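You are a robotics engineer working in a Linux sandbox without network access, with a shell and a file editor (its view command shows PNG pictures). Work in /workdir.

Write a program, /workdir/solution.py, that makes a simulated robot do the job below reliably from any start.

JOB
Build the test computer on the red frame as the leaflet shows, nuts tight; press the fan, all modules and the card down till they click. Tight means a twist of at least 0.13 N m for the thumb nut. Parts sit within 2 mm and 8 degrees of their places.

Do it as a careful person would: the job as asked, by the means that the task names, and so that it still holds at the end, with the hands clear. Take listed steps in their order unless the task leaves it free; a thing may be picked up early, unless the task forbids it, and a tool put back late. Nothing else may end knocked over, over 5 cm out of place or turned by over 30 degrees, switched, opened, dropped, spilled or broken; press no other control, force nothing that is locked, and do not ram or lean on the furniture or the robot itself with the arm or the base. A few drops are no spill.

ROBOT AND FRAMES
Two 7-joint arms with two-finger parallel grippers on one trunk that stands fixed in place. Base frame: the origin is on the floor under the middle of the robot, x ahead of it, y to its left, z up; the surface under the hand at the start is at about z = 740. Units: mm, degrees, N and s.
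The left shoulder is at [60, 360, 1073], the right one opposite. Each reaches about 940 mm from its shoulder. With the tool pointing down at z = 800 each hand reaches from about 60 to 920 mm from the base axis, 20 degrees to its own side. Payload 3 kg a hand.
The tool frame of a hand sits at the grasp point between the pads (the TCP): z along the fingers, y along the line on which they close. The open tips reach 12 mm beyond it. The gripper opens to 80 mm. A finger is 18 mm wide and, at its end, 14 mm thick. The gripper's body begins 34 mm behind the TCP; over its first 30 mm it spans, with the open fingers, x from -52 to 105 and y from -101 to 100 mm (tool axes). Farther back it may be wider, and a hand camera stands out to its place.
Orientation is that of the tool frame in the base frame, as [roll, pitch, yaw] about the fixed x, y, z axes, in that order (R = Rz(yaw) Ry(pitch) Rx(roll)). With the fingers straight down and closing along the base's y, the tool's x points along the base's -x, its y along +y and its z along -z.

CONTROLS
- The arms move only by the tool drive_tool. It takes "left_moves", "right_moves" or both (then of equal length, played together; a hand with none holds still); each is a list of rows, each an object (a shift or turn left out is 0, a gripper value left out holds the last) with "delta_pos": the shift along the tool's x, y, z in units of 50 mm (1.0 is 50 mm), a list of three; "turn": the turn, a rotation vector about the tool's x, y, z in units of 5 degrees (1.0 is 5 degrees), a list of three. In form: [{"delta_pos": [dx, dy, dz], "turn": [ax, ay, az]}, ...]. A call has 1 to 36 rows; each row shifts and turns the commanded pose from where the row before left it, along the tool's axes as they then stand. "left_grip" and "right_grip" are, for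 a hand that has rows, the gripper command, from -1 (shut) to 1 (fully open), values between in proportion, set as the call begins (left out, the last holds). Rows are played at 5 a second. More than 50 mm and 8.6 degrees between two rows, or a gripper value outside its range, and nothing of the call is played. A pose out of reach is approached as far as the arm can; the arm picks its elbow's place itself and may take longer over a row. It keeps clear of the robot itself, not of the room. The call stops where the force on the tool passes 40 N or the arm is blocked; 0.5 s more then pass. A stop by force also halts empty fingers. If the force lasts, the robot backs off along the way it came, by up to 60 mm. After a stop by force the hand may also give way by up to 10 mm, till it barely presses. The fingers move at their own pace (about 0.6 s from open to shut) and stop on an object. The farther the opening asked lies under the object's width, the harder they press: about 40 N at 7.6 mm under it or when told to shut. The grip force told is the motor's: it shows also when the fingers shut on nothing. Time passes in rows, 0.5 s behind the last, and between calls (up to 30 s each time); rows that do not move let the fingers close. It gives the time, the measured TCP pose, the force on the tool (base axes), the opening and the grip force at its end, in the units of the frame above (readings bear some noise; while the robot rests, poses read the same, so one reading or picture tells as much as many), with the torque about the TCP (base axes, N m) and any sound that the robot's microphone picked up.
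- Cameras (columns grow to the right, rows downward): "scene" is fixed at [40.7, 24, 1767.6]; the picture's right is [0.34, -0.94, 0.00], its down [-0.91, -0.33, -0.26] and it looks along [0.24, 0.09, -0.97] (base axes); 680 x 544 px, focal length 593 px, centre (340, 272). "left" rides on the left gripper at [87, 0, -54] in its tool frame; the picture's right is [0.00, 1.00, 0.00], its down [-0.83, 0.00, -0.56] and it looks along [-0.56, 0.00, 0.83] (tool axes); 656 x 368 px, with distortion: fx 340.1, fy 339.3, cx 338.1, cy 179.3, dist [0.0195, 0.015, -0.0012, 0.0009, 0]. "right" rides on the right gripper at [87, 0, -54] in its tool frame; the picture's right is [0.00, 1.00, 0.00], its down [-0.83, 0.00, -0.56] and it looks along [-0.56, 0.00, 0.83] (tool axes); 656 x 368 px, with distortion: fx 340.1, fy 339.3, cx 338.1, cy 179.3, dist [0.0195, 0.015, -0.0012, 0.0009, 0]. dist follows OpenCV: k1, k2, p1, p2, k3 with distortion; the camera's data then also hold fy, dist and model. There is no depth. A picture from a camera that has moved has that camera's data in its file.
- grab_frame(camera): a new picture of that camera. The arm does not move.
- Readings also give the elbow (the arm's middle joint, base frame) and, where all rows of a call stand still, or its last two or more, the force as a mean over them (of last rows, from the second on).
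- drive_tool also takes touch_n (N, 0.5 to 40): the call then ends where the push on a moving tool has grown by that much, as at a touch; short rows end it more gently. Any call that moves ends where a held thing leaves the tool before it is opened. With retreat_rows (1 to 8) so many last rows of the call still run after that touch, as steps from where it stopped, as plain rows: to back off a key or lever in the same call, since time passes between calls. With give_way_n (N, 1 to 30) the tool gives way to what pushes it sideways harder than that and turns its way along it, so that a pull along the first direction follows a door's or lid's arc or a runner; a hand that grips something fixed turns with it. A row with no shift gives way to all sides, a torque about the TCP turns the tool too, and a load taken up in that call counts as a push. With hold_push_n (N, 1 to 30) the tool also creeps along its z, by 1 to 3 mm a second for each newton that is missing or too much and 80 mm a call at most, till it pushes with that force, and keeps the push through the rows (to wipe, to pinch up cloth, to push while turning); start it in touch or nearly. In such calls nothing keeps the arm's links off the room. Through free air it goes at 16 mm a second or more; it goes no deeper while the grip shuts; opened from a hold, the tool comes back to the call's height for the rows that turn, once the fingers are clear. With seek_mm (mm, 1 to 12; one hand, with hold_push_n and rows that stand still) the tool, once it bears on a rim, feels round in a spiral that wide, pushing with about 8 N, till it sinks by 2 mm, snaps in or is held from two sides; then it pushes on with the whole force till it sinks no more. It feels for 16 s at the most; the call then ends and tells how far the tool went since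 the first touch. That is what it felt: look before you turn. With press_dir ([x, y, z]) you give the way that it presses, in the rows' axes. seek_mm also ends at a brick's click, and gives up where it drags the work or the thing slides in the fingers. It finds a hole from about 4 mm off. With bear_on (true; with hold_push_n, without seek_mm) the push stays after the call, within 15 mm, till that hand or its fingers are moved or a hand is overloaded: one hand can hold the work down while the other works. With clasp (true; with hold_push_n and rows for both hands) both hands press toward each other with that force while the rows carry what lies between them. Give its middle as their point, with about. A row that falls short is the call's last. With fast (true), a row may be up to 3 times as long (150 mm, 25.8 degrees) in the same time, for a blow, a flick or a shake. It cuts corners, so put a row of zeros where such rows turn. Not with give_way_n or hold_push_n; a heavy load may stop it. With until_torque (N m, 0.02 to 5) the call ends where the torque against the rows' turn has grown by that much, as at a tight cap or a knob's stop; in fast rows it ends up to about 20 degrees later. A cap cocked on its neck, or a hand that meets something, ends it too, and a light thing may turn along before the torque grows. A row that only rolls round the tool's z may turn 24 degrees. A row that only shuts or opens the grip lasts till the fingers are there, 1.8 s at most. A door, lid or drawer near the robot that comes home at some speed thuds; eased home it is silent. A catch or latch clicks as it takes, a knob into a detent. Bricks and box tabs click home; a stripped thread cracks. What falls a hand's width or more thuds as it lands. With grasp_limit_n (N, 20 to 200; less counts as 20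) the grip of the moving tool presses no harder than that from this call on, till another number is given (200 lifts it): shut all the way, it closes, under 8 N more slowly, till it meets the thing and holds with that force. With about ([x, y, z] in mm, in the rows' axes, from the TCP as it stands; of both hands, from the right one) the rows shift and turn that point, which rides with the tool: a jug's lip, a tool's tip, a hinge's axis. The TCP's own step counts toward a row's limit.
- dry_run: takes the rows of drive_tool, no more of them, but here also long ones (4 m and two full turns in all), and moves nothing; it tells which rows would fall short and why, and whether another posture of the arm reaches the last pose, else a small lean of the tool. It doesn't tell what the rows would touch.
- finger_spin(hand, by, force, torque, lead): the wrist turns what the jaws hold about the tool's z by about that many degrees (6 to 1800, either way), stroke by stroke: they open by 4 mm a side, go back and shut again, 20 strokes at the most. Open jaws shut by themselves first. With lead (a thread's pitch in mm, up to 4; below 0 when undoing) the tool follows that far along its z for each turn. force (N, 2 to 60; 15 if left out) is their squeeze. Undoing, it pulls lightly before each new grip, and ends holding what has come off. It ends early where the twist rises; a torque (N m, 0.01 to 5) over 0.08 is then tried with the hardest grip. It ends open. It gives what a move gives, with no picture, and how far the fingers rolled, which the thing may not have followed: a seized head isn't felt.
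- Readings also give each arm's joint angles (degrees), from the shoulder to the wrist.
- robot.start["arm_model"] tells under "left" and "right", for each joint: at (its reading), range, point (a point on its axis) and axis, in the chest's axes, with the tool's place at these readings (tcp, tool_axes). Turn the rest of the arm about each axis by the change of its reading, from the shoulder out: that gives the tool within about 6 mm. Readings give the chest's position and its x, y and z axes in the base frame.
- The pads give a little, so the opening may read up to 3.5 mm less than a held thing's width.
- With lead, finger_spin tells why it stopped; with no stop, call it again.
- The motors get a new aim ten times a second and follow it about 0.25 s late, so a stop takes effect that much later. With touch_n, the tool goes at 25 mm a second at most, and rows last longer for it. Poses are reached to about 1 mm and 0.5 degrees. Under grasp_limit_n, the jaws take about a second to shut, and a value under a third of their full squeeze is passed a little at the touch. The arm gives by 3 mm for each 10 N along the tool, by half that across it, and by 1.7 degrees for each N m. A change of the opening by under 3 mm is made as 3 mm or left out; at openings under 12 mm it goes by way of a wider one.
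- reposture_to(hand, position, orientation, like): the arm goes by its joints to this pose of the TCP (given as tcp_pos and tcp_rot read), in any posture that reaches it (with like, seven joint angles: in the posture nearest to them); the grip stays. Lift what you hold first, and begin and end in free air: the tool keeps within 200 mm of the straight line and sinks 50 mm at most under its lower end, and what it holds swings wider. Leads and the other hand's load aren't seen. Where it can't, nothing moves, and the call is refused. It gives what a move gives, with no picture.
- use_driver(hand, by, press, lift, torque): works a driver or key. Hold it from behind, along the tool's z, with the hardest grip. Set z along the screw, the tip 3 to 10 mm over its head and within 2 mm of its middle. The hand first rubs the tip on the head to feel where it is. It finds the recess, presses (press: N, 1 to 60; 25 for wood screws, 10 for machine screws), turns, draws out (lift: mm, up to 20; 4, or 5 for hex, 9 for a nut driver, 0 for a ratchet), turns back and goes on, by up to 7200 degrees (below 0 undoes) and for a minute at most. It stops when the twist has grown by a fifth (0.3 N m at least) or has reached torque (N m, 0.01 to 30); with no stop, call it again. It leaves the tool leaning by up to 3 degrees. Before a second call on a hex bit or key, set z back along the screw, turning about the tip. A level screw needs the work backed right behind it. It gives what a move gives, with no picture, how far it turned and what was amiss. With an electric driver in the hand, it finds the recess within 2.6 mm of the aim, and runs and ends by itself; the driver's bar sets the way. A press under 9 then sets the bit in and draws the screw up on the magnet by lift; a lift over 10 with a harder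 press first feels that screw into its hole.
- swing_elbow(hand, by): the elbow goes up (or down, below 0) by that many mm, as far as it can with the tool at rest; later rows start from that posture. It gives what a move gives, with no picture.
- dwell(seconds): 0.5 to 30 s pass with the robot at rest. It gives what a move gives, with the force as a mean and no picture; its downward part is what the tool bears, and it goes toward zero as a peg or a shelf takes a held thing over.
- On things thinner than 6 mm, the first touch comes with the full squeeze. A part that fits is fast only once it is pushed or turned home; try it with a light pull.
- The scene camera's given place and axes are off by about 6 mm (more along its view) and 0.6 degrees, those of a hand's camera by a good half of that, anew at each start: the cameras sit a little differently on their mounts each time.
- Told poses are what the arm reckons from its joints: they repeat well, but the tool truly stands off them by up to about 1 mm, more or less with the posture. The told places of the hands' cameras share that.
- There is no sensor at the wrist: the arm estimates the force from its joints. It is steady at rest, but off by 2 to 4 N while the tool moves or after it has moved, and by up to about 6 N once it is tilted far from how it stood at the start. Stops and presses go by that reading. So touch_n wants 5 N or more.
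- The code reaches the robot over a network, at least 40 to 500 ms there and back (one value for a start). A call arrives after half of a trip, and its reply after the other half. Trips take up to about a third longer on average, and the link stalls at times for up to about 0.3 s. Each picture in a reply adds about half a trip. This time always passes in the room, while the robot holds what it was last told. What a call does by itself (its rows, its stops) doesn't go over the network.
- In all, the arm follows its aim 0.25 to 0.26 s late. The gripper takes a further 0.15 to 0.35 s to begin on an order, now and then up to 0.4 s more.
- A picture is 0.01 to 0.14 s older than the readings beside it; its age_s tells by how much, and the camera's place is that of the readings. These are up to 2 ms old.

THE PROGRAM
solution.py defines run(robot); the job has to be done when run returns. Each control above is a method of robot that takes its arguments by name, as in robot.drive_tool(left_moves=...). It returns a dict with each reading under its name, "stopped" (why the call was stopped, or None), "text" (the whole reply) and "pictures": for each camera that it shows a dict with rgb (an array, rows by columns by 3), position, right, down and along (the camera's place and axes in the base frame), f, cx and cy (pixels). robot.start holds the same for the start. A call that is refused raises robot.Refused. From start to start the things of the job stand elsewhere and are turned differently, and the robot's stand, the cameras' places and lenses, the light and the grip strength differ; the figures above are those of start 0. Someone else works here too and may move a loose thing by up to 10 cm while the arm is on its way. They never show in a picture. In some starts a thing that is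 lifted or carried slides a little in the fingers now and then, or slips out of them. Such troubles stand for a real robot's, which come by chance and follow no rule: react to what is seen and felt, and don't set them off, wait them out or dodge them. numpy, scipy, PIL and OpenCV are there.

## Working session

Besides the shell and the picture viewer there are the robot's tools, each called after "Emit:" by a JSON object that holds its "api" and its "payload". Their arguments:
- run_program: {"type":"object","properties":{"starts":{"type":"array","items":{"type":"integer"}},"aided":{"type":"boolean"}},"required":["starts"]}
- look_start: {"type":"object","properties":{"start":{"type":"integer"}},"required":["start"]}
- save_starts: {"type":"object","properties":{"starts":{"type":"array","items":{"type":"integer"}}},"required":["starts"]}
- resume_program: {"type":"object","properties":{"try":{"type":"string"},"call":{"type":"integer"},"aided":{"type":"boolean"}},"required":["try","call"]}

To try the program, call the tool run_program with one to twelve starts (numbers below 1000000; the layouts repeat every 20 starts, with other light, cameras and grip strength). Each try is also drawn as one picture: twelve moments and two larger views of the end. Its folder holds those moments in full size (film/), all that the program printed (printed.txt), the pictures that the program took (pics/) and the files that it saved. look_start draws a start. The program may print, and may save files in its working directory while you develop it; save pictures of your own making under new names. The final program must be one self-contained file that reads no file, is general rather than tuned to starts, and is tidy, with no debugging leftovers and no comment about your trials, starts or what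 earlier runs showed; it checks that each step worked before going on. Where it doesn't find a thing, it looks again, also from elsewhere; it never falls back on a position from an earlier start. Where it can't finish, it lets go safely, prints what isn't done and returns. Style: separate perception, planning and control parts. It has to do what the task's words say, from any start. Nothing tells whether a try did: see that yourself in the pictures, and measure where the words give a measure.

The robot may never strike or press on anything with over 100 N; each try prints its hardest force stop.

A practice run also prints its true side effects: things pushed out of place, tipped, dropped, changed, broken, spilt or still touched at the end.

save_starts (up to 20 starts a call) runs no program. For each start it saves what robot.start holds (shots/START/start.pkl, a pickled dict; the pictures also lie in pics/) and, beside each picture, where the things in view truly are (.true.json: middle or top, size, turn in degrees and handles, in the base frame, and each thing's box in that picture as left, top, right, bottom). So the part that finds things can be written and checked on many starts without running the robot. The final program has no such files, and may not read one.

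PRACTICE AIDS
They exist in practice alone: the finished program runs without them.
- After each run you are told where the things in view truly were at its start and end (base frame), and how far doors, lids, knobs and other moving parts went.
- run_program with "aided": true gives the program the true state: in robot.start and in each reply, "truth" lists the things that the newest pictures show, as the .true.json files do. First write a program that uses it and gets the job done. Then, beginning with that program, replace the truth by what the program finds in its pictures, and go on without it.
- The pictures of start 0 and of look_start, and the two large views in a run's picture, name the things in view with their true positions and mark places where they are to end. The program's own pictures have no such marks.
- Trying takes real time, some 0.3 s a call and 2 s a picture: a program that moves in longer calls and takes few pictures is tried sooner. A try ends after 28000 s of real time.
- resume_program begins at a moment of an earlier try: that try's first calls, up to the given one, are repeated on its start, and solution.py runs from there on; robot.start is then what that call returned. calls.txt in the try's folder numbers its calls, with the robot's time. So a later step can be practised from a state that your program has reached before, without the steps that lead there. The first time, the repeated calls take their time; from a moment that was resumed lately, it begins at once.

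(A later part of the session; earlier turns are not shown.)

```bash
cd /workdir; cat src/75_fitting.py
```

```text
# ----------------------------------------------------------------------------
# Control, fourth part: putting a held part in its seat and making it fast
# ----------------------------------------------------------------------------

HUNT = [(0, 0), (0, 0.9), (0, -0.9), (1.3, 0), (-1.3, 0)]  # where to aim beside a seat, try by try
PITCH = 0.7  # of the studs' thread
TWIST = 0.22  # N m, well over what counts as tight
STROKE = 288
OVER_NUT = 12.5  # the height of the TCP at which the turning fingertips pass over the sockets
IN_GRIP = {CARDS: (20, 27, 34)}  # the card tips in its slot once it is let go, so it is pressed harder while held


class Fitter:
    def __init__(self, handler, surveyor):
        self.handler, self.surveyor = handler, surveyor
        self.pilot, self.planner, self.scene = handler.pilot, handler.planner, handler.scene
        self.arm = self.placed = None  # a part that is in its seat but not yet checked, and who put it there
        self.fast = False

    def preview(self, arm, grip, step):
        """Looks at the frame with the empty hand, from where that will hold the board, which hides the frame."""
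        shots = []
        for height in (130, 60):
            self.pilot.go(arm, raised(self.scene.seat(step) @ grip.pose, height), WIDEST)
            shots.append(arm.look())
            if not refit_base(self.scene.frame, shots, self.scene):
                raise Astray("the frame is not where it was")

    def put(self, arm, step):
        """Brings the held part into its seat, and tells whether that could be done as it is held."""
        cost, alike = self.planner.seating(arm, arm.grip, step, arm.pose, slack=12)
        if cost == np.inf or not self.enter(arm, step, alike):
            return False
        if step.fastening == "click":
            self.push_home(arm, step.kind, self.scene.seat(step), self.plumb(arm, step, alike),
                           IN_GRIP.get(step.kind, (20,)))
        elif not step.fastening and self.left_to_go(arm, step) > 1.5:
            arm.bear(25, self.plumb(arm, step, alike))
        height = {"screw": self.left_to_go(arm, step), "click": 0 if arm.clicked else 2.8, None: 0}[step.fastening]
        self.arm, self.fast = arm, arm.clicked or not step.fastening
        self.placed = Part(step.kind, raised(self.scene.seat(step) @ alike, height))
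        self.scene.built.append(self.placed)
        for part in self.scene.caught_in(Part(BOARDS, arm.home)) if step.kind is BOARDS else ():
            part.pose, part.shots = self.placed.pose @ inverse(arm.home) @ part.pose, []
            self.scene.dragged.add(part.kind)
        return True

    def goal(self, arm, step, alike, height=0.0):
        return raised(self.scene.seat(step) @ alike @ arm.grip.pose, height)

    def plumb(self, arm, step, alike):
        """A pose somewhat deeper than the seat: straight under the hand, or for a thin part upright in its slot."""
        goal = self.goal(arm, step, alike, -6 if step.kind.thin else -2)
        return goal if step.kind.thin else placed(goal, (*arm.pose[:2, 3], goal[2, 3]))

    @staticmethod
    def push_home(arm, kind, seat, plumb, forces):
        """Presses with one force after the other, rocking a thin part, till it clicks; leaves it upright."""
        for force in forces:
            arm.rock(force, plumb, [seat[:3, 1], seat[:3, 0]][:1 if arm.held else 2] if kind.thin else [])
        if arm.clicked and kind.thin:
            for _ in range(3):
                arm.lean(plumb, np.clip(0.3 * (min(forces) - arm.reading("force")[2]), -2, 2))
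        arm.relieve(plumb)

    def left_to_go(self, arm, step):
        """How high the held part stands over its seat."""
        middle = step.kind.shape.bounds.mean(0)
        return float(apply(arm.pose @ arm.held.pose, middle)[2] - apply(self.scene.seat(step), middle)[2])

    def sight(self, arm, step, shots):
        """Looks at the held part and at what it is to go on."""
        shots = [*shots, self.handler.watch(arm)]
        base = self.scene.base(step)
        if step.kind is not BOARDS and not refit_base(self.scene.landmark if step.base else base, shots, self.scene):
            raise Astray("the computer is not where it was")
        if step.base is SINKS:
            fit(base, shots, np.array([0.5, 0.5, 0.1, 0.1, 0.1, 1.0]), self.scene.bodies, (4, 2))
        return shots

    def entered(self, arm, step, goal):
        """Whether the part is in the mouth of its seat; the card's slot is so snug that the card stops right there."""
        depth = -1.0 if step.kind is CARDS else 1.5 if step.fastening == "click" else 2.4
        deep = self.left_to_go(arm, step) < max(step.mouth - depth, 1.7)
        return arm.clicked or deep and np.linalg.norm(difference(goal, arm.pose)[3:]) < 3

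    def enter(self, arm, step, alike):
        """Brings the part into the mouth of its seat, feeling round for it where it meets a rim."""
        self.pilot.go(arm, self.goal(arm, step, alike, step.mouth + 45))
        shots = self.sight(arm, step, [])
        for x, y in HUNT:
            if not arm.firm or self.planner.strain(arm, self.goal(arm, step, alike)) == np.inf:
                break
            arm.move(self.goal(arm, step, alike, step.mouth + 5), stride=20, touch_n=20)
            self.sight(arm, step, shots)
            if not arm.firm:
                break
            goal, shots = self.goal(arm, step, alike, step.mouth + 3), []
            arm.settle(shift(*x * unit(np.cross(goal[:3, 1], -UP)) + y * goal[:3, 1]) @ goal)
            arm.touch_down(self.left_to_go(arm, step) + (-0.5 if step.kind is CELLS else 5), 14)  # a cell would roll
            if not self.entered(arm, step, goal) and self.left_to_go(arm, step) < step.mouth - 0.3:
                ways = [goal[:3, 1]] if step.kind.thin else []
                arm.rock(20 if ways else 24, placed(goal, (*goal[:2, 3], arm.pose[2, 3] - 3)), ways)
            if not self.entered(arm, step, goal) and not step.kind.thin:
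                arm.relieve()
                arm.drive([{}] * 3, hold_push_n=12, seek_mm=3, press_dir=(-UP @ arm.pose[:3, :3]).tolist())
            if self.entered(arm, step, goal):
                return True
            arm.relieve()
            arm.move(placed(goal, (*arm.pose[:2, 3], goal[2, 3] + 4)), stride=5)
        arm.move(raised(arm.pose, 30))
        return False

    def secure(self, step):
        """Makes the placed part fast, lets it go and checks it: by the click, by the twist, or else by eye."""
        arm, part = self.arm, self.placed
        if not self.fast:
            self.fast = self.screw(arm, step) if step.fastening == "screw" else self.press(arm, part)
        self.release(arm)
        if not self.fast:
            raise Trouble(f"the {step.kind.name} does not get fast")
        part.pose = placed(part.pose, (*part.pose[:2, 3], self.scene.seat(step)[2, 3])) if step.fastening else part.pose
        if not step.fastening:
            self.inspect(arm, part)
        self.placed = None

    def release(self, arm):
        """Takes the load off the placed part, lets it go, and draws the hand up."""
        if arm.pose[2, 3] < self.placed.cloud[:, 2].max() + 25:
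            arm.relieve()
        if arm.held:
            roomy = hand_room(arm.pose, arm.grip.release, self.scene.obstacles(self.placed)) > 0.3
            arm.let_go(arm.grip.release if roomy else arm.pinch.width + 2.2)
        if arm.pose[2, 3] < self.placed.cloud[:, 2].max() + 25:
            arm.move(raised(arm.pose, 15), stride=5, touch_n=25)
            arm.move(raised(arm.pose, 35))

    def inspect(self, arm, part, tips=()):
        """Looks whether the placed part is in its seat, also from farther off and from the side; returns it as seen."""
        seen, shots = seated(part, arm.look(), self.scene, tips), []
        for view in ((130 + part.shape.radius, 34, 0), (130 + part.shape.radius, 10, 70 * arm.inward)):
            if seen is None:
                shots += self.surveyor.views(arm, (part.middle, *view))
                seen = seated(part, shots[-1], self.scene, tips) if shots else None
        if seen is None:
            take_back(part, shots, self.scene)
            self.placed = None
            raise Lost("does not sit in its seat", part)
        return seen

    def regrip(self, arm, part):
        """Takes hold of the placed part again, over its middle."""
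        plan = self.planner.regrip(arm, part)
        if plan.grip is None:
            raise Trouble(f"the {part.kind.name} cannot be held in its seat")
        self.pilot.go(arm, backed(part.pose @ plan.grip.pose, HOVER), plan.opening)
        self.inspect(arm, part)
        self.pilot.go(arm, backed(part.pose @ plan.grip.pose, HOVER), plan.opening)
        self.handler.close_on(arm, part, plan.grip)

    def press(self, arm, part):
        """Presses a part with the shut fingertips till it clicks: in the middle, and a thin one also near its ends."""
        self.release(arm)
        self.pilot.go(arm, raised(self.planner.pressing(arm, part), 35), 0)
        seen = self.inspect(arm, part, (8, -8) if part.kind is CARDS else ())
        middle, along = self.planner.pressing(arm, part), part.pose[:3, 0]
        tipped_by = seen.pose[:3, 2] @ along * part.shape.bounds[1, 2] * (seen.tilt > 4)
        for spot in (0, 0.65, -0.65, 0) if part.kind.thin else (0, 0):
            goal = shift(*spot * part.shape.bounds[1, 0] * along) @ middle
            over, tipped_by = shift(*tipped_by * along) @ goal, 0
            self.pilot.go(arm, raised(over, 13), 0)
            arm.settle(raised(over, 11), 0.5)
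            arm.touch_down(19, 10)
            self.push_home(arm, part.kind, part.pose, raised(goal, -10), (26,) if spot else (28, 35))
            if not arm.clicked and not part.kind.thin:
                arm.drive(arm.rows_to(raised(arm.pose, -17), 2.0) + [{}])
                arm.relieve(goal)
            if arm.clicked:
                return True
            arm.move(raised(arm.pose, 14), stride=5)
        return False

    def screw(self, arm, step):
        """Runs the nut down its stud in long strokes of the wrist, then tightens it; tells whether it is tight."""
        if not arm.held:
            self.regrip(arm, self.placed)
        nut, width = apply(arm.pose @ arm.held.pose, (0, 0, 0)), arm.pinch.width
        strokes = 7 if self.left_to_go(arm, step) > 3 else 0

        def upright():
            return frame_from(arm.pose[:3, 1], -UP, (*nut[:2], self.placed.pose[2, 3] + OVER_NUT))

        def roll(angle):
            count = int(abs(angle) / 24.01) + 1
            return [{"turn": [0, 0, angle / count / 5]}] * count

        arm.relieve()
        arm.let_go(width + 5.5)
        for _ in range(strokes):
            if not arm.drive([{}] + arm.rows_to(upright()) + roll(arm.roll_to_middle - STROKE / 2), gap=width + 5.5):
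                return False
            arm.settle(upright(), 0.6)
            if not arm.drive([{}, {}] + roll(STROKE), gap=width - 3, until_torque=0.35):
                break
            self.placed.pose = raised(self.placed.pose, -PITCH * STROKE / 360)
        arm.drive([{}] + arm.rows_to(upright()) + roll(arm.roll_to_middle), gap=width + 5.5)
        for _ in range(3):
            reply = arm.call("finger_spin", hand=arm.side, by=1080, lead=PITCH, torque=TWIST)
            if "torque asked" in str(reply["stopped"]) + reply["text"]:
                return True
        return False
```

```bash
cd /workdir; grep -h "no longer in the hand" runs/0[3-5]*/log.txt | grep TROUBLE | sed -E 's/.*Lost the //' | sort | uniq -c; grep -hE "^ *[0-9]+ +[0-9]+ +take " runs/0[3-5]*/log.txt | awk '{print $4}' | sort | uniq -c; python3 -c "import mujoco" 2>&1 | tail -1; cat src/35_finding.py
```

```text
      8 board is no longer in the hand
      7 card is no longer in the hand
      3 clock cell is no longer in the hand
      4 drive is no longer in the hand
      4 fan is no longer in the hand
      3 heat sink is no longer in the hand
     11 memory module is no longer in the hand
      3 power module is no longer in the hand
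      5 processor is no longer in the hand
      6 spacer is no longer in the hand
      8 thumb nut is no longer in the hand
     83 board
     87 card
     73 cell
     59 drive
     50 fan
    162 module
    259 nut
    121 processor
     59 sink
    422 spacer
# ----------------------------------------------------------------------------
# Perception, second part: finding the frame and the parts
# ----------------------------------------------------------------------------

SEEN = 0.3  # the agreement from which a thing counts as seen
SURE = 0.5  # and that from which no better match is sought


def patches(tints, colour, bridge):
    """The outlines of a colour's patches; those less than bridge pixels apart count as one."""
    mask = (likeness(tints, colour) > 0.5).astype(np.uint8)
    mask = cv2.morphologyEx(mask, cv2.MORPH_CLOSE, np.ones((bridge, bridge), np.uint8))
    return cv2.findContours(mask, cv2.RETR_EXTERNAL, cv2.CHAIN_APPROX_NONE)[0]


def oblongs(shot, colour, height, bridge=1):
    """The oblongs round a colour's patches, taken to lie at a height: middle, sides, and the yaw of the first side."""
    for outline in patches(tint(shot.raw), colour, bridge):
        rays = shot.rays(outline[:, 0])
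        yield cv2.minAreaRect((shot.eye + rays * (height - shot.eye[2]) / rays[:, 2:])[:, :2].astype(np.float32))


def find_frame(shot):
    """The frame, if the shot shows it as a red oblong."""
    guesses = []
    for middle, sides, angle in oblongs(shot, "red", FRAME_TOP):
        if 210 < max(sides) < 360 and 160 < min(sides) < 280:
            for yaw, off in itertools.product(angle + 90 * (sides[1] > sides[0]) + np.array([0, 180]),
                                              {0, round((max(sides) - 250) / 2), round((250 - max(sides)) / 2)}):
                frame = Body(FRAME, shift(*middle, FRAME_TOP) @ turn("z", yaw) @ shift(off - 28))
                guesses.append((fit(frame, [shot], np.array([8, 8, 3, 0, 0, 3]), reaches=(14, 4, 2)), frame))
    score, frame = max(guesses, key=lambda guess: guess[0], default=(0, None))
    return frame if score > 0.45 else None


def find_board(shot, before):
    """The board on the frame, which hides most of that, if the shot shows it as a blue square or near where it was."""
    poses, height, yaw = [before.pose], before.pose[2, 3], bearing(before.pose[:3, 0])
    poses += [placed(turn("z", wrapped(angle - yaw, 90)) @ before.pose, (*middle, height))
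              for middle, sides, angle in oblongs(shot, "blue", height, 9) if 120 < min(sides) and max(sides) < 230]
    boards = [Body(BOARD, pose) for pose in poses]
    scores = [fit(board, [shot], np.array([10, 10, 0.3, 0, 0, 3]), reaches=(16, 6, 3, 2)) for board in boards]
    return boards[int(np.argmax(scores))] if max(scores) > SEEN else None


def balance_colours(lens, shots, mat):
    """Sets a camera's colour balance so that the mat is grey."""
    points = apply(mat.pose, [(x, y, -10) for x in range(-300, 360, 6) for y in range(-180, -100, 6)])
    colours = [shot.colours(shot.project(points)[None, shot.shows(points)])[0]
               for shot in shots if shot.shows(points).any()]
    lens.balance = lens.balance * 0.45 / np.median(np.concatenate(colours), 0)


class Scene:
    """Where everything is believed to be."""

    def __init__(self):
        self.frame = self.mat = self.holders = self.leaflet = None
        self.loose, self.built = [], []
        self.missed = []  # parts that were not there at a closer look
        self.stray = None  # the part that went missing last, as it was last known
        self.dragged = set()  # the kinds of part that have come along with the board

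    def lay_out(self, frame):
        self.frame = frame
        self.mat, self.holders = Body(MAT, frame.pose), Body(HOLDERS, frame.pose)
        self.leaflet = Body(leaflet_room(itertools.repeat(LEAFLET_FOOT)), frame.pose @ LEAFLET_POSE)

    @property
    def bodies(self):
        return [self.frame, self.holders, *self.built, *self.loose]

    def obstacles(self, *left_out):
        return [body for body in (self.mat, self.leaflet, *self.bodies) if body not in (None, *left_out)]

    def move_computer(self, motion, moved):
        """Lets the frame and all that is built on it follow the one body that was seen to have moved."""
        for body in (self.frame, *self.built, *self.caught):
            if body is not moved:
                body.pose = motion @ body.pose

    def heights(self, points, bodies):
        """How high the bodies reach over and under the points, and their material there."""
        eye = np.r_[points[:, :2].mean(0), 1e6]
        rays = np.c_[points[:, :2], np.full(len(points), FRAME_TOP)] - eye
        depth, what = first_hit(bodies, eye, rays)
        return eye[2] + depth * rays[:, 2], what[:, 3]

    def drop(self, part):
        """How far a part would sink till it rests on the table, the mat or the computer."""
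        cloud = part.middle + (part.cloud - part.middle) * (0.5, 0.5, 1)
        return float((cloud[:, 2] - self.heights(cloud, [self.mat, self.frame, *self.built])[0]).min())

    def nearness(self, points):
        """From 1 where the stray part was last known to be to nearly 0 far from there."""
        return 1 / (1 + (np.linalg.norm((points - self.stray.middle)[..., :2], axis=-1) / 90) ** 3)

    def missing(self, kind, held=()):
        return KIT[kind] - sum(part.kind is kind for part in (*self.loose, *self.built, *held))

    def in_the_way(self, part):
        """Whether a loose part lies on the computer."""
        return int(part.cloud[:, 2].min() > FRAME_TOP - 2 and self.frame.distance(part.cloud).min() < 45
                   and self.stand_of(part) is None)

    def caught_in(self, board):
        """The loose parts that stick in the edge of the board, and so go where that goes."""
        return [part for part in self.loose if board.distance(part.cloud).min() < 0.8
                and np.abs(apply(inverse(board.pose), part.middle)[:2]).max() > BOARD.bounds[1, 0]]

    @property
    def caught(self):
        """The loose parts that have come along with the board and still stick in it."""
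        return [part for part in self.caught_in(self.landmark) if part.kind in self.dragged] if self.dragged else []

    def stand_of(self, part):
        """The pose among the holders in which a part stands, if it does."""
        return next((stand for stand in part.kind.stands
                     if np.linalg.norm(difference(part.pose, self.holders.pose @ stand)) < 9), None)

    def free_stand(self, kind):
        stands = [Part(kind, self.holders.pose @ stand) for stand in kind.stands]
        return min(stands, key=lambda stand: sum(overlap(stand, part) for part in self.loose)).pose

    @property
    def landmark(self):
        """What shows best where the computer is."""
        return next((part for part in self.built if part.kind is BOARDS), self.frame)

    def base(self, step):
        return next((part for part in self.built if part.kind is step.base), self.frame)

    def seat(self, step):
        return self.base(step).pose @ step.seat


class TopView:
    """Shots laid together as if seen from straight above, a millimetre to the cell."""

    def __init__(self, shots, scene):
        x, y = self.x, self.y = np.meshgrid(np.arange(-520, 460.0), np.arange(-244, 220.0))
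        self.points = apply(scene.mat.pose, np.stack([x, y, np.full_like(x, -2)], -1))
        coarse = self.points[2::4, 2::4].reshape(-1, 3)
        worth = np.array([shot.worth(coarse) for shot in shots])
        best = np.where(worth.max(0) > 0, worth.argmax(0), -1).reshape(-1, x.shape[1] // 4).repeat(4, 0).repeat(4, 1)
        self.colours = np.full(self.points.shape, 0.45, np.float32)
        for number, shot in enumerate(shots):
            self.colours[best == number] = shot.colours(shot.project(self.points))[best == number]
        self.scene, self.tints = scene, tint(self.colours)

    def leaflet_feet(self):
        """For each strip behind the mat, the y up to which nothing much but the board is seen to cover the table."""
        hues, x, y = self.tints[..., :2], self.x[0], self.y[:, 0]
        wood = np.median(hues[(y > 128) & (y < 144)][:, (x > -300) & (x < 360)], (0, 1))
        covered = (np.linalg.norm(hues - wood, axis=-1) > 0.5 * np.linalg.norm(wood)).astype(np.uint8)
        for outline in patches(self.tints, "blue", 9):
            if cv2.contourArea(outline) > 3000 and y[outline[:, 0, 1].min()] < LEAFLET_FOOT - 30:
                middle, sides, angle = cv2.minAreaRect(outline)
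                cv2.fillConvexPoly(covered, cv2.boxPoints((middle, np.add(sides, 12), angle)).astype(np.int32), 0)
        rows = [(covered[:, (x >= low) & (x < high)].mean(1) > 0.4) & (y >= LEAFLET_FOOT) for low, high in LEAFLET_STRIPS]
        feet = np.pad([y[row].min(initial=y[-1]) for row in rows], 1, "edge")
        return np.maximum(np.min([feet[:-2], feet[1:-1] - 8, feet[2:]], 0), LEAFLET_FOOT)

    def cue(self, name):
        """From 0 to 1 for each cell, with what the known things account for left out."""
        darkest = self.colours.min(-1)
        if name == "bright":
            cue, materials = np.clip((darkest - 0.3) / 0.6, 0, 1), ("white", "metal", "steel")
        elif name == "dark":
            cue, materials = np.clip((0.4 - self.tints[..., 2]) / 0.2, 0, 1), ("black", "dark", "grey")
        elif name == "hub":
            return self.cue("bright") * np.minimum(2 * cv2.blur(self.cue("dark"), (41, 41)), 1) ** 2
        elif name == "ribbed":
            cue, materials = np.clip(np.abs(darkest - cv2.blur(darkest, (5, 5))) / 0.1, 0, 1), MATERIAL_NAMES
        else:
            cue, materials = likeness(self.tints, name).astype(np.float32) ** 2, (name,)
        expected = self.scene.heights(self.points[2::4, 2::4].reshape(-1, 3), self.scene.obstacles(self.scene.mat))[1]
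        known = np.isin(expected, [MATERIAL_NAMES.index(material) for material in (*materials, "hole")])
        known = cv2.dilate(known.reshape(-1, cue.shape[1] // 4).astype(np.uint8), np.ones((3, 3), np.uint8))
        return np.where(known.repeat(4, 0).repeat(4, 1), np.minimum(cue, np.median(cue)), cue)

    def spots(self, kind, count):
        """The places that stand out from all sides as this kind of part would, each with its strength."""
        cue, step = self.cue(kind.cue), max(kind.spot // 8, 1)
        cue, spot = cv2.blur(cue, (step, step))[::step, ::step], kind.spot // step
        if step > 1:
            cue = np.minimum(2 * cv2.blur(cue, (3, 3)), 1)
        disc = cv2.getStructuringElement(cv2.MORPH_ELLIPSE, (2 * spot + 1,) * 2).astype(np.float32)
        inner = cv2.filter2D(cue, -1, disc / disc.sum())
        beside = np.sort([np.roll(inner, np.round(2.2 * spot * np.array([np.cos(phase), np.sin(phase)])).astype(int), (0, 1))
                          for phase in np.radians(np.arange(0, 360, 36))], 0)
        response = inner - beside[-4:].mean(0)
        peaks = (response >= cv2.dilate(response, disc.astype(np.uint8))) & (response > 0.04)
        order = np.argsort(-response[peaks])[:count]
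        return zip(self.points[::step, ::step][peaks][order], response[peaks][order] / response.max())


def best_shots(shots, point, radius, count=2):
    """The shots that show most of what lies round a point."""
    ring = point + radius * np.array([(0, 0, 0), (1, 0, 0), (-1, 0, 0), (0, 1, 0), (0, -1, 0)])
    worth = np.array([shot.worth(ring) @ shot.shows(ring) * shot.shows(ring).sum() for shot in shots])
    return [shots[i] for i in np.argsort(-worth)[:count] if worth[i] > 0]


def guesses_at(kind, point, eye, scene):
    """A part at rest in each of its stances and yaws, with its middle on the ray from the eye to a point."""
    guesses, slant = [], (point - eye) / (point - eye)[2]
    for orientation in kind.orientations():
        part = Part(kind, placed(orientation, point - apply(orientation, kind.shape.bounds.mean(0))))
        part.pose = shift(*-scene.drop(part) * slant) @ part.pose
        guesses.append(part)
    return guesses


def best_guess(guesses, shots, others, reach, tries=3):
    """Fits the likeliest guesses, each known to within reach mm, and returns the best with its agreement."""
    shot = shots[0]
    pixels = int(np.clip(reach * shot.focal[0] / np.linalg.norm(guesses[0].middle - shot.eye), 9, 40))
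    scores = [Trace(shot, guess, [*others, *shot.riders]).sweep(pixels) for guess in guesses]
    fitted = []
    for i in np.argsort(scores)[::-1][:tries]:
        part = Part(guesses[i].kind, guesses[i].pose)
        small = part.shape.radius < 20
        freedom = np.array([reach, reach, 2, 3, 3, 10] if small else [reach, reach, 5, 8, 8, 8])
        fit(part, shots[:1], freedom * (1, 1, 0.1, 0.1, 0.1, 1), others, (pixels, 6))
        fitted.append((fit(part, shots, freedom, others, (6, 4, 3, 2)), part))
    return max(fitted, key=lambda entry: entry[0])


def level(part, scene):
    """Puts a processor or a round part that nearly rests flat exactly so, and tells whether it does.

    A round part is given the spin in which its y axis is level.
    """
    if not part.kind.round:
        flat = Part(part.kind, placed(aligning(part.pose[:3, 2], UP) @ part.pose, part.pose[:3, 3]))
        if part.kind is not PROCESSORS or part.tilt > 5 or abs(scene.drop(flat)) > 2.5:
            return False
        part.pose = raised(flat.pose, -scene.drop(flat))
        return True
    axis = part.upturned[:3, 2]
    tilt = angle_between(axis, UP)
    stance = min((0, 45, 90, 180), key=lambda angle: abs(angle - tilt))
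    yaw = turn("z", bearing(axis if 12 < tilt < 168 else part.pose[:3, 1]) - 90 * (not 12 < tilt < 168))
    flat = Part(part.kind, placed(yaw @ turn("y", stance), part.pose[:3, 3]))
    if abs(tilt - stance) < 12 and abs(scene.drop(flat)) < 3.5:
        part.pose = raised(flat.pose, -scene.drop(flat))
        return True
    part.pose = placed(turn("z", bearing(axis)) @ turn("y", tilt), part.pose[:3, 3])
    return False


def settled(part, scene):
    """The pose into which a part falls that is let go nearly upright, upside down or on its side."""
    axis = part.upturned[:3, 2]
    if scene.stand_of(part) is not None:
        return part.pose
    if abs(axis[2]) > 0.7:
        pose = aligning(axis, UP * axis[2]) @ part.upturned
    else:
        pose = turn("z", bearing(axis)) @ turn("y", 90) if part.kind.round else part.pose
    pose = placed(pose, part.pose[:3, 3])
    return raised(pose, -scene.drop(Part(part.kind, pose)))


def overlap(a, b):
    """Whether two bodies take up much the same room."""
    return min(a.distance(b.middle[None])[0], b.distance(a.middle[None])[0]) < 1


def evidence(part, shots, others):
    """How well the shots show a part, each by itself, as they may disagree by a millimetre or two."""
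    return np.mean([fit(Part(part.kind, part.pose), [shot], np.array([2, 2, 0.5, 2, 2, 3]), others, (6, 3, 2))
                    for shot in shots])


def accounted_for(part, known):
    """Whether what looks like a part is one that is known already, or something on top of its like."""
    return any(overlap(part, other) or other.kind is part.kind and
               np.linalg.norm((part.middle - other.middle)[:2]) < min(part.shape.radius, 11) + 2 for other in known)


def find_parts(kind, count, shots, view, scene):
    """Up to count parts of a kind that the shots show and that the scene does not hold yet."""
    found, known = [], [*scene.loose, *scene.built]
    strayed = scene.stray is not None and scene.stray.kind is kind
    for stand in kind.stands:
        part = Part(kind, scene.holders.pose @ stand)
        near = best_shots(shots, part.middle, kind.spot, 3)
        if near and not accounted_for(part, known):
            fit(part, near, np.array([2, 2, 1, 2, 2, 2]), scene.bodies, (5, 3, 2))
            part.score = min((1.15 if strayed else 1.7) * evidence(part, near, scene.bodies), 1)
            found.append(part)
    if strayed or sum(part.score > SEEN + 0.25 for part in found) < count:
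        for point, strength in view.spots(kind, 2 * count + 3):
            near = best_shots(shots, point, 0.6 * kind.shape.radius)
            if near:
                part = best_guess(guesses_at(kind, point, near[0].eye, scene), near, scene.bodies, 6 + kind.spot / 4)[1]
                part.score = evidence(part, near, scene.bodies) * (0.7 + 0.3 * strength)
                found.append(part)
    if strayed and not kind.round:
        found += Dragnet(shots, scene).find()
    found = [part for part in found if part.score > (0.6 * SEEN if strayed and kind.thin else SEEN)]
    for part in found:
        part.score *= 0.7 ** sum(other.kind is kind and other.distance(part.cloud).mean() < 1.5 for other in scene.missed)
        part.score *= 0.8 + 0.2 * scene.nearness(part.middle) if strayed else 1
    parts = []
    for part in sorted(found, key=lambda part: -part.score):
        if not accounted_for(part, known + parts):
            level(part, scene)
            if strayed and not kind.round:
                part.shots = best_shots(shots, part.middle, 0.6 * kind.shape.radius)
                part.pose = named_as_before(part, scene.stray.pose, part.shots)
            parts.append(part)
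    return parts[:count]
```

```bash
cd /workdir; cat src/36_strays.py src/65_survey.py; cat src/25_parts.py
```

```text
# ----------------------------------------------------------------------------
# Perception, third part: finding a part that has fallen, whatever its pose
# ----------------------------------------------------------------------------

class Clues:
    """What a shot says for or against each material at half its resolution, beyond what the scene accounts for."""

    def __init__(self, shot, scene):
        self.shot, self.focal, self.half = shot, shot.focal[0] / 2, shot.size // 8 * 2
        u, v = np.meshgrid(*[np.arange(-half, half) / self.focal for half in self.half])
        self.rays = np.stack([u, v, np.ones_like(u)], -1) @ shot.pose[:3, :3].T
        pixels = shot.project(shot.eye + 100 * self.rays)
        tints = tint(shot.colours(pixels))
        bodies = [scene.mat, *scene.bodies, scene.leaflet, *shot.riders]
        self.depth, what = (np.reshape(values, (*self.half[::-1], -1)).repeat(2, 0).repeat(2, 1)
                            for values in first_hit(bodies, shot.eye, self.rays[::2, ::2].reshape(-1, 3)))
        self.points = shot.eye + self.rays * np.minimum(self.depth, 1e4)
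        ground = apply(inverse(scene.mat.pose), self.points)[..., :2]
        telling = shot.inside(pixels) & (what[..., 0] <= len(scene.bodies)) & ((ground > TABLE[0]) & (ground < TABLE[1])).all(-1)
        likes, explained = [likeness(tints, material) for material in MATERIAL_NAMES], np.zeros(u.shape)
        for on_mat, material in itertools.product((False, True), range(len(likes))):
            where, like = ((what[..., 0] == 0) == on_mat) & (what[..., 3] == material), likes[material]
            if on_mat and (where & telling).any():
                like = self.like_ground(tints, np.median(tints[where & telling], 0))
            explained = np.maximum(explained, like * cv2.dilate(where.astype(np.uint8), np.ones((3, 3), np.uint8)))
        self.gains = ((np.array(likes) - explained - 0.1) * telling).astype(np.float32)
        self.gains[:, [0, -1]] = self.gains[:, :, [0, -1]] = 0

    @staticmethod
    def like_ground(tints, usual):
        """How well tints suit the mat or the table, which may be in the shade but are not much brighter."""
        light = np.log(tints[..., 2] / usual[2] + 0.01)
        off = (((tints - usual)[..., :2] / 0.12) ** 2).sum(-1) + (np.maximum(light - 0.12, 0) / 0.15) ** 2
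        return (1 - np.clip(-light - 0.15, 0, 0.5)) / (1 + off)

    def support(self, points, normals, materials):
        """How much the shot gains from each of many poses of a part, given by the points of its skin."""
        local = apply(inverse(self.shot.pose), points)
        facing = np.maximum(-(normals * unit(points - self.shot.eye)).sum(-1), 0)
        cells = local[..., :2] * self.focal / np.maximum(local[..., 2:], 1) + self.half + 0.5
        u, v = np.moveaxis(np.clip(cells, 0, 2 * self.half - 1).astype(int), -1, 0)
        materials = np.where((materials == WHITE) & (normals[..., 2] > 0.7), LIT, materials)
        return 4 * (facing * self.gains[materials, v, u] * (local[..., 2] < self.depth[v, u, 0] + 5)).mean(-1)


class Dragnet:
    """Tries thousands of poses of a fallen part wherever the shots show something new, and improves the best."""

    def __init__(self, shots, scene):
        self.scene, self.kind, self.clues = scene, scene.stray.kind, [Clues(shot, scene) for shot in shots]
        self.random = np.random.default_rng(0)
        self.corner = scene.mat.pose[:2, 3] - (300, 600)
        grid = np.stack(np.meshgrid(np.arange(0, 600, 2.5), np.arange(0, 1200, 2.5), indexing="ij"), -1)
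        heights, materials = (values.reshape(grid.shape[:2]) for values in
                              scene.heights(grid.reshape(-1, 2) + self.corner, [scene.mat, *scene.bodies]))
        self.floor = cv2.erode(np.where(materials == HOLE, np.minimum(heights, FRAME_TOP - 10), heights), np.ones((2, 2)))
        self.ground = cv2.dilate(heights, np.ones((3, 3)))

    def over(self, heights, points):
        """How high points lie over a map of heights."""
        cells = np.clip(((points[..., :2] - self.corner) / 2.5 + 0.5).astype(int), 0, np.array(heights.shape) - 1)
        return points[..., 2] - heights[cells[..., 0], cells[..., 1]]

    def worth(self, turns, middles):
        """How well the shots bear poses out, less what it counts against them to cut into things or to hover."""
        points, normals, materials = self.kind.shape.skin
        points, normals = points @ turns.transpose(0, 2, 1) + middles[:, None], normals @ turns.transpose(0, 2, 1)
        return (sum(clues.support(points, normals, materials) for clues in self.clues) / len(self.clues)
                - np.clip(-self.over(self.floor, points) / 3 - 0.3, 0, 1).mean(1)
                - np.clip(self.over(self.ground, points).min(1) - 2, 0, 30) / 30)

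    def cast(self, count):
        """Random turns and middles, each with a point of the part's skin where a shot has that material to spare."""
        points, _, materials = self.kind.shape.skin
        stances = self.random.choice([stance[:3, :3] for stance, _ in self.kind.stances], count)
        tilts = self.random.normal(size=(count, 3)) * (1, 1, 0) * self.random.choice([0, 10, 25, 70], (count, 1))
        turns = (Rotation.from_euler("z", self.random.uniform(0, 360, (count, 1)), degrees=True)
                 * Rotation.from_rotvec(tilts, degrees=True)).as_matrix() @ stances
        middles, anchors = np.zeros((count, 3)), self.random.integers(len(points), size=count)
        for (number, clues), material in itertools.product(enumerate(self.clues), np.unique(materials)):
            rows = np.flatnonzero((np.arange(count) % len(self.clues) == number) & (materials[anchors] == material))
            odds = (np.maximum(cv2.blur(clues.gains[material], (2, 2)), 0.01) ** 3 * self.scene.nearness(clues.points)).ravel()
            cells = self.random.choice(len(odds), len(rows), p=odds / odds.sum())
            rays, cloud = clues.rays.reshape(-1, 3)[cells], points @ turns[rows].transpose(0, 2, 1)
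            middle = clues.points.reshape(-1, 3)[cells] - cloud[np.arange(len(rows)), anchors[rows]]
            for _ in range(2):
                rise = -np.quantile(self.over(self.floor, cloud + middle[:, None]), 0.03, axis=1, keepdims=True)
                middle += rays * rise / np.minimum(rays[:, 2:], -0.3)
            middles[rows] = middle
        return turns, middles

    def catch(self):
        """The likeliest poses, each unlike the others."""
        (turns, middles), shape = self.cast(6000), self.kind.shape
        worth = self.worth(turns, middles)
        for kept, rounds, stride in ((400, 4, 0.16), (120, 8, 0.1), (40, 16, 0.05), (10, 24, 0.025)):
            order = np.argsort(-worth * self.scene.nearness(middles) ** 0.2)
            sorts = np.c_[middles / (4 + shape.radius / 4), 2 * turns[:, 2], 2 * np.abs(turns[:, :2] @ self.kind.along)]
            best = order[np.sort(np.unique(np.round(sorts[order]), axis=0, return_index=True)[1])[:kept]]
            turns, middles, worth, kept = turns[best], middles[best], worth[best], len(best)
            for _ in range(rounds):
                steps = self.random.normal(size=(5 * kept, 6)) * stride * (self.random.random((5 * kept, 6)) < 0.5)
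                tried = (Rotation.from_rotvec(steps[:, 3:]).as_matrix() @ turns.repeat(5, 0),
                         middles.repeat(5, 0) + steps[:, :3] * (10 + shape.radius / 2))
                values = self.worth(*tried)
                rows = values.reshape(kept, 5).argmax(1) + 5 * np.arange(kept)
                better = values[rows] > worth
                turns[better], middles[better], worth[better] = (new[rows[better]] for new in (*tried, values))
        poses = np.tile(np.eye(4), (len(worth), 1, 1))
        poses[:, :3, :3], poses[:, :3, 3] = turns, middles - turns @ shape.bounds.mean(0)
        return poses[worth > 0]

    def find(self):
        """Parts at the likeliest poses, fitted to the edges in the shots and scored by them."""
        found, others = [], self.scene.bodies
        for pose in self.catch():
            part = Part(self.kind, pose)
            near = best_shots([clues.shot for clues in self.clues], part.middle, 0.6 * part.shape.radius, 3)
            if near and not (self.kind is BOARDS and part.tilt > 60):
                fit(part, near, np.array([4, 4, 4, 8, 8, 8]), others, (12, 6, 4, 3, 2))
                part.score = evidence(part, near, others)
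                found.append(part)
        return found


def named_as_before(part, before, shots):
    """Of the poses in which a part looks the same, that which is nearest to the one it had; print tells the drive's top."""
    if part.kind is CELLS:
        return spun_like(part, before)
    pose = part.pose
    if part.kind is DRIVES:
        bands = [apply(pose, [(0, y, z) for y in range(-34, 35) for z in range(low, low + 6)]) for low in (53, 11)]
        top, bottom = (sum(shot.colours(shot.project(band)[None]).mean() for shot in shots) for band in bands)
        if part.tilt > 135 or part.tilt > 45 and bottom > top:
            pose = pose @ shift(z=70) @ turn("y", 180)
    return min((pose @ twin for twin in yaws(part.kind.stances[0][1])),
               key=lambda pose: np.linalg.norm(difference(pose, before)[3:]))
# ----------------------------------------------------------------------------
# Control, second part: looking round
# ----------------------------------------------------------------------------

class Surveyor:
    def __init__(self, pilot):
        self.pilot, self.navigator = pilot, pilot.navigator
        self.scene, self.arms = self.navigator.scene, self.navigator.arms

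    @property
    def held(self):
        return [arm.held for arm in self.arms if arm.held]

    def views(self, arm, *views):
        """Shots of targets, each given with a distance and perhaps a pitch and a yaw, as far as the arm can take them."""
        shots = []
        for view in views:
            tool = self.navigator.viewpoint(arm, *view)
            if tool is not None:
                self.pilot.go(arm, tool, None if arm.held or arm.gap > WIDEST - 1 else WIDEST)
                shots.append(arm.look())
                if arm.held:
                    shots[-1].riders.append(Body(arm.held.shape, shots[-1].tool @ arm.held.pose))
        return shots

    def nearest_arm(self, point):
        return min(self.arms, key=lambda arm: np.linalg.norm(point - arm.kinematics.shoulder)
                   + 120 * arm.parked + 200 * bool(arm.held))

    def seek(self, finder, targets):
        """What a finder makes out from high up over one of the targets, and the shot of it."""
        for target in targets:
            for shot in self.views(self.nearest_arm(target), (target, 460)):
                found = finder(shot)
                if found is not None:
                    return found, shot
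        raise Trouble("the red frame was not found")

    def mat_views(self, side, yaw=0):
        """Views that cover the left (-1) or the right (1) half of the mat and the table round it."""
        return [(apply(self.scene.mat.pose, (28 + side * x, y, -10)), 330, 34, yaw)
                for x, y in ((0, -30 - 80 * side), (270, -115), (270, 45))]

    def survey(self):
        """Finds the frame, calibrates both hand cameras on it, and finds the parts."""
        targets = np.array([(x, y, 740.0) for x in (520, 400, 640) for y in (30, -150, 250)])
        frame, high = self.seek(find_frame, targets)
        self.scene.lay_out(frame)
        shots = []
        for arm in sorted(self.arms, key=lambda arm: arm.parked):
            own = [high] if high.lens is arm.lens else []
            own += self.views(arm, (apply(frame.pose, (28, 0, 0)), 240, 10, 80 * arm.inward), *self.mat_views(arm.inward))
            balance_colours(arm.lens, own, self.scene.mat)
            if min(calibrate(arm.lens, own, frame)) < SEEN:
                raise Trouble(f"the {arm.side} camera could not be calibrated")
            shots += own
        self.scene.lay_out(frame)
        self.scene.leaflet.shape = leaflet_room(TopView(shots, self.scene).leaflet_feet())
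        self.take_stock(shots)

    def take_stock(self, shots, wanted=None):
        if shots:
            take_stock(shots, self.scene, self.held, wanted)

    def look_round(self, point, distance):
        """Shots of a point from two sides."""
        arm = self.nearest_arm(point)
        return self.views(arm, (point, distance), (point, distance, 20, 80 * arm.inward))

    def weakest(self, kind):
        """The loose part of a kind that is least sure to be there."""
        return min((part for part in self.scene.loose if part.kind is kind), key=lambda part: part.score, default=None)

    def sure_of(self, kind):
        weakest = self.weakest(kind)
        return self.scene.missing(kind, self.held) <= 0 and (weakest is None or weakest.score > SURE)

    def retrace(self, lost):
        """Seeks a lost part where it may have come to rest, and looks from near by at what only seems to be it."""
        self.scene.stray, kind = lost.part, lost.part.kind
        for point in lost.points:
            shots, checked = self.look_round(np.r_[point[:2], FRAME_TOP], 270), []
            self.take_stock(shots, kind)
            while len(checked) < 3 and self.scene.missing(kind, self.held) <= 0:
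                part = self.weakest(kind)
                if part is None or part.score > SURE + 0.08:
                    return
                if any(np.linalg.norm(part.middle - place) < 25 for place in checked):
                    part.score += 0.1
                    break
                checked.append(part.middle)
                shots += self.look_round(part.middle, 120 + kind.shape.radius)
                self.take_stock(shots, kind)
            if self.sure_of(kind):
                return
        if self.scene.missing(kind, self.held) > 0:
            self.search(kind, 0)

    def search(self, kind, yaw):
        """Looks over the whole table till there is no doubt about the parts of a kind."""
        shots = []
        for arm in sorted(self.arms, key=lambda arm: arm.parked):
            shots += self.views(arm, *self.mat_views(arm.inward, arm.inward * yaw))
            self.take_stock(shots, kind)
            if self.sure_of(kind):
                return

    def find_computer(self):
        """Finds the frame again when it is not where it was."""
        before = self.scene.landmark
        finder = find_frame if before is self.scene.frame else lambda shot: find_board(shot, before)
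        found, _ = self.seek(finder, [apply(before.pose, (x, y, 0)) for x, y in ((20, 0), (-60, -50), (100, -50))])
        self.scene.move_computer(found.pose @ inverse(before.pose), None)
# The parts, each in the axes that it has in the finished computer: x toward the drive's
# slot, y toward the memory modules, z up.
CORNERS = [(-1, 1), (1, 1), (-1, -1), (1, -1)]
HOLES = [(78.0 * i, 78.0 * j) for i, j in CORNERS]


def at_corners(half, solid):
    return [piece for i, j in CORNERS for piece in solid(half * i, half * j)]


# The frame's origin lies on its top, in the middle of the four studs.
FRAME = Shape(
    box((-96.65, 152.65), 94.65, (-4.5, 0), "red"),
    at_corners(78, lambda x, y: cylinder(x, y, 2, (0, 10.5), "hole", False) + cylinder(x, y, 1.8, (10.5, 20), "metal")),
    socket(130, 0, 7.4, 53.5, (0, 16), "black"))
SPACER = Shape(cylinder(0, 0, 6, 6, "white"), cylinder(0, 0, 2.1, 6.02, "hole"))
NUT = Shape(cylinder(0, 0, 10, (-5, 5), "gold"), cylinder(0, 0, 5, (-10, -5), "gold"),
            cylinder(0, 0, 2.0, (-10.02, 5.02), "hole"))
BOARD = Shape(
    box(85, 85, (-1.6, 0), "blue"),
    at_corners(78, lambda x, y: cylinder(x, y, 4.7, (-0.1, 0.02), "ring") + cylinder(x, y, 2.3, (-0.1, 0.04), "hole")),
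    box(68, around(64, 3.8), (0, 7.3), "gold"), box(68, around(44, 3.8), (0, 7.3), "gold"),
    box((-85, -63), (6, 32), (0, 26), "metal"), box((-85, -63), (-20, 4), (0, 22), "metal"),
    box((-85, -63), (-41, -23), (0, 28), "metal"),
    box(around(-10, 17), around(-6, 17), (0, 2.4), "white"),
    box((-31, -29), around(-6, 21.2), (0, 5.7), "black"), box((9, 11), around(-6, 21.2), (0, 5.7), "black"),
    [piece for x in ((-29, -22), (2, 9)) for y in ((-27.2, -25.2), (13.2, 15.2))
     for piece in box(x, y, (0, 5.7), "black", False)],
    cylinder(-42, -6, 1.6, (0, 16.5), "gold"), cylinder(22, -6, 1.6, (0, 16.5), "gold"),
    [piece for y in range(-18, 23, 10)
     for piece in cylinder(42, y, 3, (0, 7.2), "black", False) + cylinder(42, y, 2.9, (7.2, 7.4), "metal")],
    box((54, 74), (-8, 12), (0, 0.8), "black"), box((-50, -42), (22, 30), (0, 0.8), "black"),
    box((-55, -45), (-57, -47), (0, 0.8), "black"), box((4, 12), (-52, -44), (0, 0.8), "black"),
    socket(-24, -44, 12.3, 3.8, (0, 7.4), "black"), socket(52, -42, 26, 6.1, (0, 10), "metal"),
    socket(-15, -72, 28, 3.4, (0, 7), "black"))
PROCESSOR = Shape(box(18.9, 18.9, (0, 1.6), "green"), box(15.7, 15.7, (1.6, 4.7), "metal"))
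SINK = Shape(
    box(25, 25, (0, 24), "metal"), box(39, 7, (0, 2.7), "metal"),
    cylinder(-32, 0, 2.3, (-0.02, 2.72), "hole"), cylinder(32, 0, 2.3, (-0.02, 2.72), "hole"),
    at_corners(20, lambda x, y: box(around(x, 4), around(y, 4), (23.5, 24.05), "white")
               + cylinder(x, y, 1.6, (24, 31), "metal", False)))
FAN = Shape(box(25, 25, (0, 15), "black"), cylinder(0, 0, 7.5, (14, 15.02), "white"),
            at_corners(20, lambda x, y: cylinder(x, y, 1.9, (-0.02, 15.02), "hole")))
CELL = Shape([(np.array([[-10, -1.6, 0], [10, 1.6, 20]], float), 1, MATERIAL_NAMES.index("steel"), True)])
MEMORY = Shape(box(63, 2.8, (8, 31.5), "green"), box(66.5, 0.7, (0, 31), "green"), box(66.52, 0.72, (-0.02, 6), "gold"))
DRIVE = Shape(box(3.5, 50, (0, 70), "dark"), box(3.52, 42.5, (22.5, 49), "white"))
POWER = Shape(box(26, 0.8, (17.5, 40), "gold"), box(26, 5, (8, 17.5), "white"), box(23, 3.5, (0, 8), "white"),
              [piece for x in (-16, 0, 16) for piece in box(around(x, 5), 5.4, (22, 34.5), "black")])
CARD = Shape(box(42, 0.9, (7, 52), "red"), box(25, 0.9, (0, 7), "gold"),
             box((-42, -22), 7, (32, 48), "metal"), box(7.8, 2, (20, 35.6), "black"))

# The work mat with what is fixed on it, in the axes of the frame as that stands on it at first.
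MAT = Shape(box((-322, 378), (-190, 120), (-18, -10), "grey"), box(1500, 1500, (-80, -18), "hole", False))
HOLDERS = Shape(
    socket(208, 35, 6.3, 70, (-10, 5), "grey"), socket(254, 35, 6.3, 70, (-10, 5), "grey"),
    socket(310, 40, 6.8, 53.3, (-10, 5), "grey"), socket(353, -10, 4.7, 13.2, (-10, 0.7), "grey"),
    socket(253, -87, 45.3, 4.1, (-10, 6), "grey"), socket(266, -153, 29.2, 8.2, (-10, 5.4), "grey"),
    [piece for x in (-180, -280) for piece in box(around(x, 3), (-38, 82), (-10, -3), "grey", False)],
    box(around(-282, 12), around(-135, 12), (-10, -3), "grey", False), cylinder(367, 110, 6, (-10, -7), "metal", False))
TABLE = np.array([(-520, -238), (438, 220)])  # the part of the table where things may lie
FRAME_TOP = 758.0  # the frame on the mat on the table

# The room beside and behind the work place in which other things may stand, and that round an arm's column.
SURROUNDINGS = Shape(box((440, 900), (-120, 600), (-20, 140), "hole", False),
                     box(900, (190, 600), (-20, 140), "hole", False))
COLUMN = Shape(*[cylinder(0, 0, radius, z, "white") for radius, z in ((104, (-350, -225)), (88, (-225, -75)), (130, 75))])

# The leaflet leans back behind the mat. Its room is made of strips, each with its foot at a y of its own.
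LEAFLET_STRIPS = [(x, x + 60) for x in range(-320, 400, 60)]
LEAFLET_FOOT = 152
LEAFLET_POSE = shift(0, LEAFLET_FOOT, -18) @ turn("x", -36.4)


def leaflet_room(feet):
    return Shape(*[box(x, ((foot - LEAFLET_FOOT) * LEAFLET_POSE[1, 1], 400), (-20, 380), "hole", False)
                   for x, foot in zip(LEAFLET_STRIPS, feet)])
```

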